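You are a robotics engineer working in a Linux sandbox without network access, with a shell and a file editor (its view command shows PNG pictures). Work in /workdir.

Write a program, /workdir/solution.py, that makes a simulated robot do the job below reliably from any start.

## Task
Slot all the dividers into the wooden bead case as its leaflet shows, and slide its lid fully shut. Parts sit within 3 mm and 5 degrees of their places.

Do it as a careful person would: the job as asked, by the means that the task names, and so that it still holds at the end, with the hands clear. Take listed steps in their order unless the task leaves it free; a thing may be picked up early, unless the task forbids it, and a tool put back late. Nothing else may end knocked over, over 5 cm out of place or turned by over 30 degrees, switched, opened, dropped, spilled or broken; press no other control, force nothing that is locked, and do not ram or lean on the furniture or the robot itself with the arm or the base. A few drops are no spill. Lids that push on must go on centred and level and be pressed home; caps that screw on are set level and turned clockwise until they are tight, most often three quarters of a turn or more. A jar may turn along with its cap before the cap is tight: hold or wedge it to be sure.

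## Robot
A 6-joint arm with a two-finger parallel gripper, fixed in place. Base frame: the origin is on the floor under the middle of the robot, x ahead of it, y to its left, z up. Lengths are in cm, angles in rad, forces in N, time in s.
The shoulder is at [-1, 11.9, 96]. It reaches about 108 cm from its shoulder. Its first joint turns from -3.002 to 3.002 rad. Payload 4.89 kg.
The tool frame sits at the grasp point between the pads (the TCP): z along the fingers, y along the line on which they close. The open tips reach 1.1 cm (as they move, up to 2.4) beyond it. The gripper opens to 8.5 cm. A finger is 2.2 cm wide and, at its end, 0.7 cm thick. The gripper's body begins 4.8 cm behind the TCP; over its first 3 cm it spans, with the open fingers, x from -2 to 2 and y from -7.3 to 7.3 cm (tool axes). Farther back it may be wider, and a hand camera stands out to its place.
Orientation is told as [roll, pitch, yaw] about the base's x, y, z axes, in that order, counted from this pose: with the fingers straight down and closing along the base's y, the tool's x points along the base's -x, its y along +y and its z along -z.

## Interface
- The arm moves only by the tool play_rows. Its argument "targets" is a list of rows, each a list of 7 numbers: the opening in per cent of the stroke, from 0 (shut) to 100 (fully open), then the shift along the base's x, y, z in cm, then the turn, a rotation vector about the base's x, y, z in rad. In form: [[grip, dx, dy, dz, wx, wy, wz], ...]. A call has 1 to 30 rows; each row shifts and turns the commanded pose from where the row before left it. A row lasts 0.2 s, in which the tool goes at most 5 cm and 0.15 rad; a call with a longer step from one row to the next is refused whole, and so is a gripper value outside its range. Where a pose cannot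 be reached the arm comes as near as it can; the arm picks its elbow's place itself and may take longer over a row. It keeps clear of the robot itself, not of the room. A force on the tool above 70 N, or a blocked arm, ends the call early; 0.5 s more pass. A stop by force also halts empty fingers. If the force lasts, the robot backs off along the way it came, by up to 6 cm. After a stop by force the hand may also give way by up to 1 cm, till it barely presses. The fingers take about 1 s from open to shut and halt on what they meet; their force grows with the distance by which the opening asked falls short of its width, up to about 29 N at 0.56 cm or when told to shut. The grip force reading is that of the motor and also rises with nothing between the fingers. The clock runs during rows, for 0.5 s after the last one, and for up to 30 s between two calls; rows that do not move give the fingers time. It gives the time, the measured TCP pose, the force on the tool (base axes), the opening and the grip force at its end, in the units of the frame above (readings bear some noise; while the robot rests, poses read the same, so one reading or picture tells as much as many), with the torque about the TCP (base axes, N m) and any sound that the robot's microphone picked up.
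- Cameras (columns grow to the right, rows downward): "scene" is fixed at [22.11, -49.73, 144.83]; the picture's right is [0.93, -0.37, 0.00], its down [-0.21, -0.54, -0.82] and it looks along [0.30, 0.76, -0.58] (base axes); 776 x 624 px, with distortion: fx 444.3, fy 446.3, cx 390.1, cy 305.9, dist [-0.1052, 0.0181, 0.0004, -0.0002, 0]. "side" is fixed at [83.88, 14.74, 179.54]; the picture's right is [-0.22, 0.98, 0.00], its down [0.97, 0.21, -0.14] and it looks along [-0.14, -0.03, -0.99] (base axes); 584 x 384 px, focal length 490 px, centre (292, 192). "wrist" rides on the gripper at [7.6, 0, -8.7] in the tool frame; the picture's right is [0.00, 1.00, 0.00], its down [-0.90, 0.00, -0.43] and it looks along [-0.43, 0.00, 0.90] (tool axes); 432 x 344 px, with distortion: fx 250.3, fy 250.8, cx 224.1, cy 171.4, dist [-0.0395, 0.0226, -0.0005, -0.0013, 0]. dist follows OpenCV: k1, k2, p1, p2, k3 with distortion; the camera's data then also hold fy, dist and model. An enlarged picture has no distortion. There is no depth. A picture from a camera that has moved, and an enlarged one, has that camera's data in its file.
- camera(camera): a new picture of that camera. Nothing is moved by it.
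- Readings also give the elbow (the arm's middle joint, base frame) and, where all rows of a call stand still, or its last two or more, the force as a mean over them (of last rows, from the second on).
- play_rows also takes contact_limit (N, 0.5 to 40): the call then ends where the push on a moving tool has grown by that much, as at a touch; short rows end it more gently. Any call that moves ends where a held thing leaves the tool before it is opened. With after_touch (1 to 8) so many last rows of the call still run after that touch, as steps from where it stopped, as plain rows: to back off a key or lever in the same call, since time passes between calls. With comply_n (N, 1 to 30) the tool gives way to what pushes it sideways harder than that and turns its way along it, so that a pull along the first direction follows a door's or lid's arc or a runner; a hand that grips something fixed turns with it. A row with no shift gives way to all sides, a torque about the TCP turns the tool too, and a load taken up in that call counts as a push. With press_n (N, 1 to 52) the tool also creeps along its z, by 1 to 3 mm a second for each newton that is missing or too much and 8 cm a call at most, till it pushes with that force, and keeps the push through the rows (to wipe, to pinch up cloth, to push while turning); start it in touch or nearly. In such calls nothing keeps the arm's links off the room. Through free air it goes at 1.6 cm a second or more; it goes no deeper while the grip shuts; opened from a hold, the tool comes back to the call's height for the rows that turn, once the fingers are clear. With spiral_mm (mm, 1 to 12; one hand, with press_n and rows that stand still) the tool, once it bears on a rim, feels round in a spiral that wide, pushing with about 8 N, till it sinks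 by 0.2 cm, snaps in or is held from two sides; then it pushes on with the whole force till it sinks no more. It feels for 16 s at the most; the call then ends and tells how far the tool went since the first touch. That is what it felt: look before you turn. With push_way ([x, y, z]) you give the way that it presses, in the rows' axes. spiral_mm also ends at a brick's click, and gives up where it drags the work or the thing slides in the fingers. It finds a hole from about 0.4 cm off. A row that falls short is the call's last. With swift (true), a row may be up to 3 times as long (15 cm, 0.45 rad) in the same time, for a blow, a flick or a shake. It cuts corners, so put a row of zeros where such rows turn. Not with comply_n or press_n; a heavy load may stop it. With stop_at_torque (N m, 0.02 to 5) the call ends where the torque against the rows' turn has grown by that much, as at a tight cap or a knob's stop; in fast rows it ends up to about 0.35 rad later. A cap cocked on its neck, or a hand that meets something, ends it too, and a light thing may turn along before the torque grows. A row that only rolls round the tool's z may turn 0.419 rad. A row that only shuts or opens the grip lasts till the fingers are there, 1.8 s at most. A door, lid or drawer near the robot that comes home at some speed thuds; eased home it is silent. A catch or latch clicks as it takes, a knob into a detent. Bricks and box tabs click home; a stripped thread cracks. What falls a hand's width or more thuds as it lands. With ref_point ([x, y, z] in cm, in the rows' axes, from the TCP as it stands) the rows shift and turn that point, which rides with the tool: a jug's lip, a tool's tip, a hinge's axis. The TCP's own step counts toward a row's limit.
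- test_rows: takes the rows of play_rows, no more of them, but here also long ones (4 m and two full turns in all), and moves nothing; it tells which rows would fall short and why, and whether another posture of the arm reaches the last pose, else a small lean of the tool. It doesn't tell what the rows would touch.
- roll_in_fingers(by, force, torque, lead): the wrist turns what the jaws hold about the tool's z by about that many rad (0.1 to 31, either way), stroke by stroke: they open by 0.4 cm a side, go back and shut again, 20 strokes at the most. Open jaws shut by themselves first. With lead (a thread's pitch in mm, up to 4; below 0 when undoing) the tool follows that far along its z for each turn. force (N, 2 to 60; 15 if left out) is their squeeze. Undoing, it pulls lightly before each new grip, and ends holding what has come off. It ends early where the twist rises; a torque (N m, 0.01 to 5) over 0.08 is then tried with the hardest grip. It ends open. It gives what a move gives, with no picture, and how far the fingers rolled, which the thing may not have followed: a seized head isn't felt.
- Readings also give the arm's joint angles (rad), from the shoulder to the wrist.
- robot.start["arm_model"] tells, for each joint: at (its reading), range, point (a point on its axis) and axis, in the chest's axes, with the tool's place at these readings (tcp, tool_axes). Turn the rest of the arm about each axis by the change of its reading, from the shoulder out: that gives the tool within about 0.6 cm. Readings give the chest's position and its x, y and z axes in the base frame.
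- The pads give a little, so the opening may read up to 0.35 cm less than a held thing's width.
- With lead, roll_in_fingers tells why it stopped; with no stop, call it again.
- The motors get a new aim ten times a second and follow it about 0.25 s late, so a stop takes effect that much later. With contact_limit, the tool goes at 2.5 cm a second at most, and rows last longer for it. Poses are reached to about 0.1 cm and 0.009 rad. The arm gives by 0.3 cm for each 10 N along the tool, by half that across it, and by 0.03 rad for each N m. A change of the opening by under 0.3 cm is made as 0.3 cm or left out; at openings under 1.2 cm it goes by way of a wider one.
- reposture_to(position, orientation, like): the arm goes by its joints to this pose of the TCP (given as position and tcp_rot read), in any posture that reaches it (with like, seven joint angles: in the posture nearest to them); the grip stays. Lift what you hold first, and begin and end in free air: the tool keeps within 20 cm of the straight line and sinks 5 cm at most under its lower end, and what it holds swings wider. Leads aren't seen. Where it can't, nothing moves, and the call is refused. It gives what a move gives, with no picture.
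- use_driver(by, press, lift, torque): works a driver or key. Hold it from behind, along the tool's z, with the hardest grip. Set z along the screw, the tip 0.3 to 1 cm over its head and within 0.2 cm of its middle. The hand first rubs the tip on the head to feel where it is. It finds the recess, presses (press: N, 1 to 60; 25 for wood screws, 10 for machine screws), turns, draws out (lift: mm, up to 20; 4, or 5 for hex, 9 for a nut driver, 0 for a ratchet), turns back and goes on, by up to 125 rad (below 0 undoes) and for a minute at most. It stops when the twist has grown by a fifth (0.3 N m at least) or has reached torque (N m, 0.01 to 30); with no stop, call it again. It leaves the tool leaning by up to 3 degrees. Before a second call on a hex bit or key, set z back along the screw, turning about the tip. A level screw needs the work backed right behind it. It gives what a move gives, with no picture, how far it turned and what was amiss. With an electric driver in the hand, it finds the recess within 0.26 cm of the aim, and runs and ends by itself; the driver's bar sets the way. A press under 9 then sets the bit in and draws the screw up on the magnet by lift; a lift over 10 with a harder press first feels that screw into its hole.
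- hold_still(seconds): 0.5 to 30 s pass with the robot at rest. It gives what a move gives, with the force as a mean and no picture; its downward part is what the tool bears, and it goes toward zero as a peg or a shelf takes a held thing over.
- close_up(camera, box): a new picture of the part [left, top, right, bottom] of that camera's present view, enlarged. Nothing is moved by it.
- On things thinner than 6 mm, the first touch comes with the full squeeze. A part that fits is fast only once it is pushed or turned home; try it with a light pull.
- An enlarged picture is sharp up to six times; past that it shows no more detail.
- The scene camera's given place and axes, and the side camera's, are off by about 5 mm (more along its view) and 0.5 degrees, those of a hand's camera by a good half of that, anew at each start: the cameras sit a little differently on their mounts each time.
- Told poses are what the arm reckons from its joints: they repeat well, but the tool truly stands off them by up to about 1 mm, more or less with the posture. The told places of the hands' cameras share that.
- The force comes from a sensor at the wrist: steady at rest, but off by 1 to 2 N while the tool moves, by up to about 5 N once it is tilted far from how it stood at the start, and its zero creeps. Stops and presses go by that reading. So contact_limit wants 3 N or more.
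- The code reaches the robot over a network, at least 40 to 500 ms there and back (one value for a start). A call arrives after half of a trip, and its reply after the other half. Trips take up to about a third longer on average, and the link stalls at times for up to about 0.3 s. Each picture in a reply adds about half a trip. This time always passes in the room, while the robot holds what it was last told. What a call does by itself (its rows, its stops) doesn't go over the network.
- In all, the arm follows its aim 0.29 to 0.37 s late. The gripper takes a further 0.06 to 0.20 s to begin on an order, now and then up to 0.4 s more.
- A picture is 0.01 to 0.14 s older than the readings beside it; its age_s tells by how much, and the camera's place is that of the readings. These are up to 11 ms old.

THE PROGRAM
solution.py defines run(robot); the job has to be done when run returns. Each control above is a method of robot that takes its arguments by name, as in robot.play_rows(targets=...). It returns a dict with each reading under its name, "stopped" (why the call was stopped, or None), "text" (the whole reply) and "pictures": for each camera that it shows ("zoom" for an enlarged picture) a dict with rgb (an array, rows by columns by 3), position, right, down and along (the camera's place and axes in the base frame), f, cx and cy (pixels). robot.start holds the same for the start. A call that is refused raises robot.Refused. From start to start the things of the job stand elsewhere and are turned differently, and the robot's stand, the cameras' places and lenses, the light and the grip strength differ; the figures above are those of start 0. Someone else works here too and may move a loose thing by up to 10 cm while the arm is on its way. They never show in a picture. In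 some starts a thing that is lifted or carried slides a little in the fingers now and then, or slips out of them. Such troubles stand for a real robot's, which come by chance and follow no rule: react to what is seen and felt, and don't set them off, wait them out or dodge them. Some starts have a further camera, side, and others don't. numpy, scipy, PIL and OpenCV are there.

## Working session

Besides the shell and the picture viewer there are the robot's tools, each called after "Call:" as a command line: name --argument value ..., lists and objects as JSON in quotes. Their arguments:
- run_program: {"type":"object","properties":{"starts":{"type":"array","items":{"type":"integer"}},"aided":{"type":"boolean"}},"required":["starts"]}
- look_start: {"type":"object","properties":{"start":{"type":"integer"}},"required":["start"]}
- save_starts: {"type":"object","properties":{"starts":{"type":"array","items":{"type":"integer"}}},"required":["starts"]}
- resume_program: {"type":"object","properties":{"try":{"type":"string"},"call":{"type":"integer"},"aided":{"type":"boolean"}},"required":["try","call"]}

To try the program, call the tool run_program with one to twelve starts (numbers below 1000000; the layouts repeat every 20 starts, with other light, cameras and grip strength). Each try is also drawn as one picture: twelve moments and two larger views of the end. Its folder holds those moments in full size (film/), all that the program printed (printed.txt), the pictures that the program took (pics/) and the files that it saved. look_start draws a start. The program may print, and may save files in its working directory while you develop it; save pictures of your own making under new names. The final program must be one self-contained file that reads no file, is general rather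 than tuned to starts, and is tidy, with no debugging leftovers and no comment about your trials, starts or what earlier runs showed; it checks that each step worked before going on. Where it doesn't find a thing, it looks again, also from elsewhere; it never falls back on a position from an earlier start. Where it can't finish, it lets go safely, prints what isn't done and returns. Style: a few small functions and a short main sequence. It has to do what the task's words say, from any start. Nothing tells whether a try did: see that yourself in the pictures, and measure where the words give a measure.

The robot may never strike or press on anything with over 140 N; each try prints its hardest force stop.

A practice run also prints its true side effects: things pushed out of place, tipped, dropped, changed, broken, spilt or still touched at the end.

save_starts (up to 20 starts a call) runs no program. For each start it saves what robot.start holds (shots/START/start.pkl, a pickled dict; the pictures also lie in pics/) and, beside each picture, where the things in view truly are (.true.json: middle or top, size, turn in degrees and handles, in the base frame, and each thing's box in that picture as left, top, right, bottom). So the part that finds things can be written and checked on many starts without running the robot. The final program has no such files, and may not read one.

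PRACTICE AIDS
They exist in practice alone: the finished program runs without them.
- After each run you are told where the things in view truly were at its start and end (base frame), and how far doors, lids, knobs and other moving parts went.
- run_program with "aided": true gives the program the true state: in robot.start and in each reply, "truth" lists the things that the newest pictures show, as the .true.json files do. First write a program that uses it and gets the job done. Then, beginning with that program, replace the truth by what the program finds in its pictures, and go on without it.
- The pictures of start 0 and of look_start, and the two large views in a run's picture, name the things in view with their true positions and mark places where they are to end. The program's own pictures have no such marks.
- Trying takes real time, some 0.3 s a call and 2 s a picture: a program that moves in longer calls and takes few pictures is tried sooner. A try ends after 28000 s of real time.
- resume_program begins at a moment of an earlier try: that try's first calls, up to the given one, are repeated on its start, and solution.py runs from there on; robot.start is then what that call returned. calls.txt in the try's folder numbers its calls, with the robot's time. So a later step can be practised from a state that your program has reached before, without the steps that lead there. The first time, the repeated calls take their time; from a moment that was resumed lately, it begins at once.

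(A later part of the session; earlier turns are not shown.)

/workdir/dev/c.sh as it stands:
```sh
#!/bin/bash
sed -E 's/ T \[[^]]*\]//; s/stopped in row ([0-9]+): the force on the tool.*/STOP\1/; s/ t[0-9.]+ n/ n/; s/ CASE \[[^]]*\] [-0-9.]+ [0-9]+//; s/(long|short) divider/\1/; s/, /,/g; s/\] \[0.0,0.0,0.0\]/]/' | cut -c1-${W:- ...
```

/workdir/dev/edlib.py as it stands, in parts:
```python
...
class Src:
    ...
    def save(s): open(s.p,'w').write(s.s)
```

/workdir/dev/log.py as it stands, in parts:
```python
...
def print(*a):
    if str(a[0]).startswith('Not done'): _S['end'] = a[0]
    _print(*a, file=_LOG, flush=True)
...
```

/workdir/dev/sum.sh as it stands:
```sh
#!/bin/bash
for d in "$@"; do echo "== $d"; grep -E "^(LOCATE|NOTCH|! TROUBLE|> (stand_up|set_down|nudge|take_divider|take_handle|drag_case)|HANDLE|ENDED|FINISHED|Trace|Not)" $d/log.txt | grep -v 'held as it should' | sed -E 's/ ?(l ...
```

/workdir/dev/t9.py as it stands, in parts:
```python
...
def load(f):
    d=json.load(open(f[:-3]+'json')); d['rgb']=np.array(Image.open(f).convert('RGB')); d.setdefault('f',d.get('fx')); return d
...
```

```bash
cd /workdir; W=210 dev/sum.sh runs/024* | grep -vE "^> take_divider \| top [0-9.]+ \| $|^LOCATE [0-9]+ lid.*HANDLE [^!]*$|^$|^> take_handle \| $" | sed -E 's/, /,/g; s/! pick_up the//; s/> take_divider \| ! slot_in/>/'; grep -H "^MOVED" runs/024*/log.txt | grep -v rack
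```

```text
== runs/024_start141
> INJECTED in row 6: LEFT | 
LOCATE 1 [72.26,40.66,77.15] [-77.7,-1.2,-4.0] TRUE ([72.3,40.6,77.0],-78.0,0) |  fingers missed the | 
LOCATE 2 [72.23,40.84,77.34] [-77.9,-0.5,-6.8] TRUE ([72.3,40.6,77.0],-78.0,0) |  fingers missed the | 
LOCATE 3 [72.23,40.81,77.28] [-77.9,-0.3,-6.0] TRUE ([72.3,40.6,77.0],-78.0,0) | > nudge |  lies out of grasp | 
LOCATE 4 [72.9,37.86,77.32] [-77.9,0.4,-6.8] TRUE ([73.0,37.8,77.0],-78.0,0) | > set_down |  isn't held upright | 
LOCATE 5 [81.57,-2.32,74.23] [-69.1,-0.6,-86.2] TRUE ([81.6,-2.4,74.1],-69.0,90) | U 0.0 | L 0.57 | > stand_up | ! slot_in the case has moved | top 0.31 | 
> INJECTED in row 16: LEFT | 
LOCATE 6 [75.78,20.06,77.43] [-67.2,-1.6,-87.9] TRUE ([75.7,20.1,77.4],-66.0,90) | U 0.0 | L 0.49 | > stand_up | top 0.0 | 
> INJECTED in row 12: LEFT | 
LOCATE 7 [66.73,25.83,77.44] [-68.8,-21.4,-1.0] TRUE ([66.5,26.0,77.2],-68.0,19) | top 0.0 | 
> INJECTED in row 9: LEFT | 
LOCATE 8 [67.15,39.32,77.04] [-67.8,0.9,-11.4] TRUE ([67.2,39.3,77.0],-68.0,0) | top 0.0 | 
> INJECTED in row 12: LEFT | 
LOCATE 9 [69.05,40.58,75.73] [-81.9,0.4,84.9] TRUE ([68.9,40.6,75.7],-81.0,90) | U 0.0 | L 0.55 | > stand_up | top 0.0 | 
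== runs/024_start144
> INJECTED in row 11: LEFT | 
LOCATE 1 [69.88,29.09,75.75] [-104.9,-3.3,-85.8] TRUE ([69.8,29.0,75.7],-105.0,90) | > set_down |  isn't held upright | 
LOCATE 2 [70.79,-31.66,74.26] [-9.9,-0.7,-86.3] TRUE ([70.8,-31.7,74.1],170.0,90) | U 0.63 | L 0.0 | > stand_up | top 0.24 | 
> INJECTED in row 12: LEFT | 
LOCATE 3 [72.06,30.54,75.64] [-101.6,5.4,-79.4] TRUE ([72.1,30.6,75.6],-101.0,90) | > set_down |  isn't held upright | 
LOCATE 4 [64.95,-7.44,74.17] [-48.0,-0.3,-87.2] TRUE ([64.8,-7.4,74.1],-48.0,90) | U 0.61 | L 0.0 | > stand_up | top 0.0 | 
> INJECTED in row 14: LEFT | 
LOCATE 5 [77.33,25.93,75.84] [-41.6,-4.1,-88.1] TRUE ([77.4,25.8,75.4],-41.0,98) |  fingers missed the | 
LOCATE 6 [77.95,26.63,75.64] [-36.3,-7.7,-87.7] TRUE ([78.1,26.6,75.3],-34.0,90) |  fingers missed the | 
LOCATE 7 [78.08,26.54,75.24] [-35.6,-0.5,84.8] TRUE ([78.1,26.4,74.7],-34.0,90) | > nudge |  lies out of grasp | 
LOCATE 8 [78.03,26.61,75.11] [-35.5,-1.7,85.7] TRUE ([78.1,26.5,74.7],-34.0,90) |  fingers missed the | 
LOCATE 9 [77.91,26.55,75.31] [-30.7,0.5,-88.7] TRUE ([78.0,26.4,74.7],-32.0,90) | > set_down |  isn't held upright | 
LOCATE 10 [65.14,-7.65,74.13] [-48.6,0.1,-87.1] TRUE ([65.1,-7.6,74.1],-48.0,90) | U 0.0 | L 0.59 | > stand_up | top 0.0 | 
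== runs/024_start146
! calibrate the views of the case disagree | 
> INJECTED in row 11: LEFT | 
LOCATE 1 [76.43,22.03,75.89] [62.4,-0.3,-85.3] TRUE ([76.2,21.9,75.7],-118.0,90) |  fingers missed the | 
LOCATE 2 [76.19,21.92,75.91] [62.7,-0.3,87.4] TRUE ([76.2,21.9,75.7],-118.0,90) |  fingers missed the | 
LOCATE 3 [76.43,22.09,75.81] [62.2,0.2,88.9] TRUE ([76.2,21.9,75.7],-118.0,90) | > nudge |  lies out of grasp | 
LOCATE 4 [77.4,23.74,75.88] [62.1,0.2,84.5] TRUE ([77.4,23.8,75.7],-118.0,90) |  fingers missed the | 
LOCATE 5 [77.45,23.8,75.86] [62.2,0.0,87.3] TRUE ([77.4,23.8,75.7],-118.0,90) |  fingers missed the | 
LOCATE 6 [77.38,23.76,75.91] [62.4,0.2,84.6] TRUE ([77.4,23.8,75.7],-118.0,90) | > nudge |  lies out of grasp | 
LOCATE 7 [76.48,21.91,75.95] [62.8,-0.4,87.9] TRUE ([76.5,21.9,75.7],-118.0,90) |  fingers missed the | 
LOCATE 8 [76.46,21.95,75.91] [63.0,-0.1,84.4] TRUE ([76.5,21.9,75.7],-118.0,90) |  fingers missed the | 
LOCATE 9 [76.43,21.89,75.91] [62.8,-1.0,85.9] TRUE ([76.5,21.9,75.7],-118.0,90) | > nudge |  lies out of grasp | 
LOCATE 10 [78.07,21.07,75.9] [63.6,-1.5,80.8] TRUE ([78.1,21.1,75.7],-117.0,90) |  fingers missed the | 
LOCATE 11 [78.01,21.1,76.05] [63.6,-1.1,75.4] TRUE ([78.1,21.1,75.7],-117.0,90) |  fingers missed the | 
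LOCATE 12 [78.02,21.13,76.02] [63.7,-0.9,73.8] TRUE ([78.1,21.1,75.7],-117.0,90) | > nudge |  lies out of grasp | 
LOCATE 13 [76.99,18.94,76.09] [64.3,-1.7,76.9] TRUE ([77.1,19.0,75.7],-116.0,90) |  fingers missed the | 
LOCATE 14 [77.05,18.97,75.87] [64.8,-1.5,82.2] TRUE ([77.1,19.0,75.7],-116.0,90) |  fingers missed the | 
LOCATE 15 [77.01,18.98,75.87] [64.2,-2.3,80.2] TRUE ([77.1,19.0,75.7],-116.0,90) | > nudge |  lies out of grasp | 
LOCATE 16 [75.9,16.64,75.92] [65.4,-0.7,89.0] TRUE ([75.9,16.7,75.7],-116.0,90) | > set_down |  isn't held upright | 
LOCATE 17 [76.91,-0.08,74.28] [-23.8,-0.4,-88.1] TRUE ([77.0,-0.1,74.1],156.0,90) | U 0.61 | L 0.0 | > stand_up | top 0.28 | 
> INJECTED in row 4: LEFT | 
LOCATE 18 [84.91,17.51,76.41] [65.6,-0.9,4.5] TRUE ([84.9,17.5,76.0],-114.0,0) | top 0.25 | 
> INJECTED in row 14: LEFT | 
LOCATE 19 [80.07,-5.0,76.06] [75.0,15.9,-83.7] TRUE ([80.2,-4.4,76.0],-105.0,91) | U 0.01 | L 0.0 | > stand_up | top 0.0 | 
== runs/024_start148
> INJECTED in row 14: LEFT | 
LOCATE 1 [62.04,-5.88,78.81] [78.1,-1.2,8.2] TRUE ([62.0,-6.2,78.6],-102.0,1) | top 0.0 | 
> INJECTED in row 12: LEFT | 
LOCATE 2 [61.33,-4.92,77.99] [74.8,-6.8,85.8] TRUE ([61.2,-4.9,77.9],-105.0,90) | U 0.0 | L 0.55 | > stand_up | top 0.0 | 
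> INJECTED in row 8: LEFT | 
LOCATE 3 [62.67,17.19,77.23] [79.2,5.0,10.5] TRUE ([62.6,16.8,77.0],-101.0,0) | top 0.0 | 
! take_handle the fingers missed the lid | 
== runs/024_start158
> INJECTED in row 10: LEFT | 
LOCATE 1 [71.24,26.41,77.67] [-49.8,1.2,85.3] TRUE ([71.2,26.4,77.5],-49.0,90) | U 0.0 | L 0.6 | > stand_up | top 0.38 | 
> INJECTED in row 8: LEFT | 
LOCATE 2 [69.03,21.84,75.94] [84.9,8.3,84.8] TRUE ([68.9,21.9,75.7],-94.0,88) |  fingers missed the | 
LOCATE 3 [69.07,21.96,76.07] [84.7,6.6,-88.8] TRUE ([68.9,21.9,75.7],-94.0,88) | > set_down |  isn't held upright | 
LOCATE 4 [64.91,-15.4,74.2] [-36.4,0.0,85.6] TRUE ([64.8,-15.4,74.1],144.0,90) | U 0.0 | L 0.51 | > stand_up | top 0.0 | 
> INJECTED in row 14: LEFT | 
LOCATE 5 [68.23,23.64,76.5] [-32.2,-11.1,-85.7] TRUE ([68.2,23.5,76.4],-30.0,99) | U 0.5 | L 0.0 | > stand_up | top 0.0 | 
> INJECTED in row 5: LEFT | 
LOCATE 6 [73.79,25.47,77.28] [-87.8,1.7,-7.6] TRUE ([73.7,25.5,77.0],-87.0,0) | top 0.0 | 
> INJECTED in row 12: LEFT | 
LOCATE 7 [71.34,25.74,76.02] [-56.9,-2.2,86.7] TRUE ([71.2,25.7,75.7],-58.0,90) | U 0.0 | L 0.46 | > stand_up | top 0.0 | 
== runs/024_start175
> INJECTED in row 12: LEFT | 
LOCATE 1 [59.55,32.33,74.32] [-69.4,-1.7,89.2] TRUE ([59.6,32.4,74.1],-69.0,90) | U 0.73 | L 0.0 | > stand_up | top 0.38 | 
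> INJECTED in row 6: LEFT | 
LOCATE 2 [74.59,33.46,76.34] [-92.0,2.1,-65.6] TRUE ([74.7,33.6,75.7],-91.0,90) | > set_down |  isn't held upright | 
LOCATE 3 [60.41,21.94,74.3] [11.8,-1.5,89.5] TRUE ([60.4,22.0,74.1],12.0,90) | U 0.69 | L 0.0 | > stand_up | ! stand_up stopped in row 6: LEFT | 
LOCATE 4 [60.49,19.89,74.23] [17.8,-1.0,-88.4] TRUE ([60.5,20.0,74.1],18.0,90) | U 0.0 | L 0.71 | > stand_up | top 0.32 | 
> stopped in row 5: LEFT | 
LOCATE 5 [65.57,34.37,76.02] [-92.0,3.5,-10.9] TRUE ([65.5,34.4,76.0],-92.0,0) | top 0.0 | 
> INJECTED in row 9: LEFT | 
LOCATE 6 [59.33,33.9,74.4] [-93.7,0.1,-75.6] TRUE ([59.3,34.2,74.1],-94.0,90) | > nudge |  lies out of grasp | 
LOCATE 7 [57.76,34.12,74.12] [-94.0,0.2,88.2] TRUE ([57.7,34.4,74.1],-94.0,90) | > set_down |  isn't held upright | 
LOCATE 8 [60.93,23.01,74.3] [11.7,-0.2,-81.6] TRUE ([60.8,23.1,74.1],11.0,90) | U 0.73 | L 0.0 | > stand_up | top 0.0 | 
```

```bash
cd /workdir; show(){ f=runs/024_start$1/log.txt; shift; for k in "$@"; do n=$(grep -n "^LOCATE $k " $f | cut -d: -f1); sed -n "$n,$((n+9))p" $f | grep -vE "^(>|<|    )" | awk '/TROUBLE/{exit} {print}' | dev/c.sh; done; }; show 146 1 2 4 10 13 16; show 141 1 2; grep -B12 "views of the case disagree" runs/024_start146/log.txt | grep -E "fit|STOP|stopped" | dev/c.sh;  grep -B8 "missed the lid" runs/024_start148/log.txt | dev/c.sh; python3 - <<'EOF'
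import pickle,numpy as np
from PIL import Image
d=pickle.load(open('/workdir/runs/024_start146/stray02.pkl','rb'))
for t in d['truth']:
    if 'rack' in t['name'] or 'divider' in t['name']: print(t['name'],t['centre'],t['yaw'],t['tilt'])
print([(n,p[:3,3].round(1).tolist()) for n,p in d['dividers']])
ims=[]
for r,k in (('146',2),('146',11),('141',1)):
    d=pickle.load(open(f'/workdir/runs/024_start{r}/stray{k:02d}.pkl','rb'))
    ims.append(np.hstack([np.clip(v['rgb']*1.3,0,255).astype(np.uint8)[:260] for v in d['views']]))
Image.fromarray(np.vstack(ims)).save('/tmp/m.png')
EOF
```

```text
LOCATE 1 long [76.43,22.03,75.89] [62.4,-0.3,-85.3] TRUE ([76.2,21.9,75.7],-118.0,90)
  71 n5 [76.41,22.03,81.09] [0.004,0.002,1.089] F [0.1,-0.1,0.7] gap 3.81 
  72 n19 [76.44,22.01,79.05] [0.004,0.002,1.089] F [0.0,-0.3,1.0] gap 3.81 STOP13
  73 n1 [76.44,22.01,79.05] [0.004,0.002,1.089] F [0.1,-0.6,1.0] gap 3.81 
LOCATE 2 long [76.19,21.92,75.91] [62.7,-0.3,87.4] TRUE ([76.2,21.9,75.7],-118.0,90)
  91 n5 [74.44,18.47,81.11] [0.002,0.003,1.098] F [-0.4,0.0,0.9] gap 3.81 
  92 n22 [74.44,18.5,79.62] [0.002,0.003,1.098] F [0.1,0.1,1.4] gap 3.81 STOP10
  93 n1 [74.44,18.5,79.62] [0.002,0.003,1.098] F [0.1,0.0,1.6] gap 3.81 
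LOCATE 4 long [77.4,23.74,75.88] [62.1,0.2,84.5] TRUE ([77.4,23.8,75.7],-118.0,90)
  123 n5 [79.25,27.48,80.99] [0.007,0.002,1.083] F [-0.1,-0.1,0.9] gap 3.81 
  124 n22 [79.34,27.54,79.05] [0.005,0.001,1.084] F [-0.2,0.4,1.6] gap 3.81 STOP13
  125 n1 [79.26,27.46,79.08] [0.005,0.0,1.084] F [-0.1,0.2,1.1] gap 3.81 
LOCATE 10 long [78.07,21.07,75.9] [63.6,-1.5,80.8] TRUE ([78.1,21.1,75.7],-117.0,90)
  227 n5 [75.26,15.21,80.96] [-0.005,0.0,1.11] F [-0.3,-0.2,0.6] gap 3.81 
  228 n23 [75.31,15.19,79.59] [-0.007,0.0,1.109] F [0.3,0.0,1.2] gap 3.81 STOP10
  229 n1 [75.32,15.19,79.59] [-0.007,0.0,1.109] F [0.3,-0.2,1.0] gap 3.81 
LOCATE 13 long [76.99,18.94,76.09] [64.3,-1.7,76.9] TRUE ([77.1,19.0,75.7],-116.0,90)
  271 n5 [78.47,22.04,80.94] [-0.002,-0.002,1.113] F [-0.3,0.2,0.5] gap 3.81 
  272 n19 [78.46,22.03,79.59] [-0.002,-0.002,1.113] F [-0.5,0.3,1.2] gap 3.81 STOP10
  273 n1 [78.46,22.03,79.59] [-0.002,-0.002,1.113] F [-0.2,0.0,1.1] gap 3.81 
LOCATE 16 long [75.9,16.64,75.92] [65.4,-0.7,89.0] TRUE ([75.9,16.7,75.7],-116.0,90)
  323 n5 [74.41,13.38,80.88] [-0.002,0.005,1.142] F [-0.3,-0.5,0.2] gap 3.81 
  324 n18 [74.37,13.35,77.3] [-0.002,0.005,1.142] F [-0.3,0.0,0.7] gap 3.81 
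  325 n1 [74.37,13.34,77.31] [-0.002,0.006,1.15] F [-0.2,-0.5,0.7] gap 2.79 
  326 n5 [74.34,13.35,79.37] [-0.002,0.006,1.15] F [0.1,-0.4,-0.4] gap 2.79 
  327 n22 [73.61,1.42,82.82] [0.0,0.002,-0.41] F [-0.2,-0.6,0.4] gap 2.79 
  328 n27 [73.63,1.43,76.33] [0.002,0.002,-0.41] F [0.3,0.0,1.1] gap 2.79 STOP24
  329 n1 [73.63,1.43,76.33] [0.002,0.002,-0.41] F [0.3,-0.1,0.6] gap 2.79 
LOCATE 1 long [72.26,40.66,77.15] [-77.7,-1.2,-4.0] TRUE ([72.3,40.6,77.0],-78.0,0)
  53 n5 [72.25,40.67,81.08] [-0.005,0.0,-1.354] F [-0.2,0.3,0.1] gap 1.48 
  54 n14 [72.25,40.69,79.76] [-0.005,0.0,-1.354] F [-0.1,0.0,1.6] gap 1.48 STOP10
  55 n1 [72.25,40.69,79.77] [-0.005,0.0,-1.354] F [0.1,-0.2,1.7] gap 1.48 
LOCATE 2 long [72.23,40.84,77.34] [-77.9,-0.5,-6.8] TRUE ([72.3,40.6,77.0],-78.0,0)
  65 n5 [71.49,44.81,81.03] [0.0,0.002,-1.367] F [0.6,-0.3,0.2] gap 1.48 
  66 n13 [71.5,44.78,79.73] [0.002,0.002,-1.367] F [0.1,-0.4,1.8] gap 1.48 STOP10
  67 n1 [71.5,44.78,79.74] [0.002,0.002,-1.367] F [-0.2,-0.5,1.5] gap 1.48 
  11 n30 [78.26,-9.96,79.66] [-0.003,-0.002,-0.003] F [-0.6,0.1,0.8] gap 0.0 STOP12
    fit case [77.31,-9.46,76.88] [157.6,0.0,0.0] d [1.0,-0.03,0.0] [-2.1,0.0,0.0] share 0.04 n [0,22,0] err 0.976 mount [0.02,0.02,0.02] [-0.0,0.0,0.0]
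    fit case [77.26,-9.46,76.88] [-21.1,0.0,0.0] d [-1.06,0.02,0.0] [-0.8,0.0,0.0] share 0.04 n [0,22,0] err 0.968 mount [0.01,0.01,0.02] [-0.0,0.0,0.0]
< find_handle [60.8,-31.84,74.23] [83.3,0.0,0.0]
HANDLE [5.57,-26.52,0.3] [93.9,0.0,0.0]
> enter_lid
> take_handle
  345 n6 [60.76,-31.89,79.47] [0.003,0.0,1.457] F [0.0,-0.8,-0.5] gap 2.87 
  346 n6 [60.78,-31.91,76.99] [0.002,0.002,1.457] F [0.8,-0.2,-0.6] gap 2.87 
  347 n1 [60.77,-31.9,76.98] [0.002,0.002,1.457] F [0.8,-0.4,-0.8] gap 0.0 
  348 n1 [60.77,-31.9,76.98] [0.002,0.0,1.457] F [0.9,-0.5,-0.5] gap 2.27 
! TROUBLE in take_handle the fingers missed the lid
long divider [76.2, 21.9, 75.7] -118.0 90
long divider [84.5, 17.8, 76.0] -114.0 0
short divider [70.8, 24.0, 76.0] -114.0 0
short divider [73.6, 22.7, 76.0] -114.0 0
short divider [79.0, 20.2, 76.0] -114.0 0
short divider [81.8, 19.0, 76.0] -114.0 0
short divider [87.2, 16.5, 76.0] -114.0 0
divider rack [79.0, 20.2, 74.8] -114.0 0
[('long divider', [84.3, 17.8, 74.6]), ('short divider', [70.9, 23.3, 74.6]), ('short divider', [81.4, 19.2, 74.6]), ('short divider', [86.8, 16.6, 74.6])]
```

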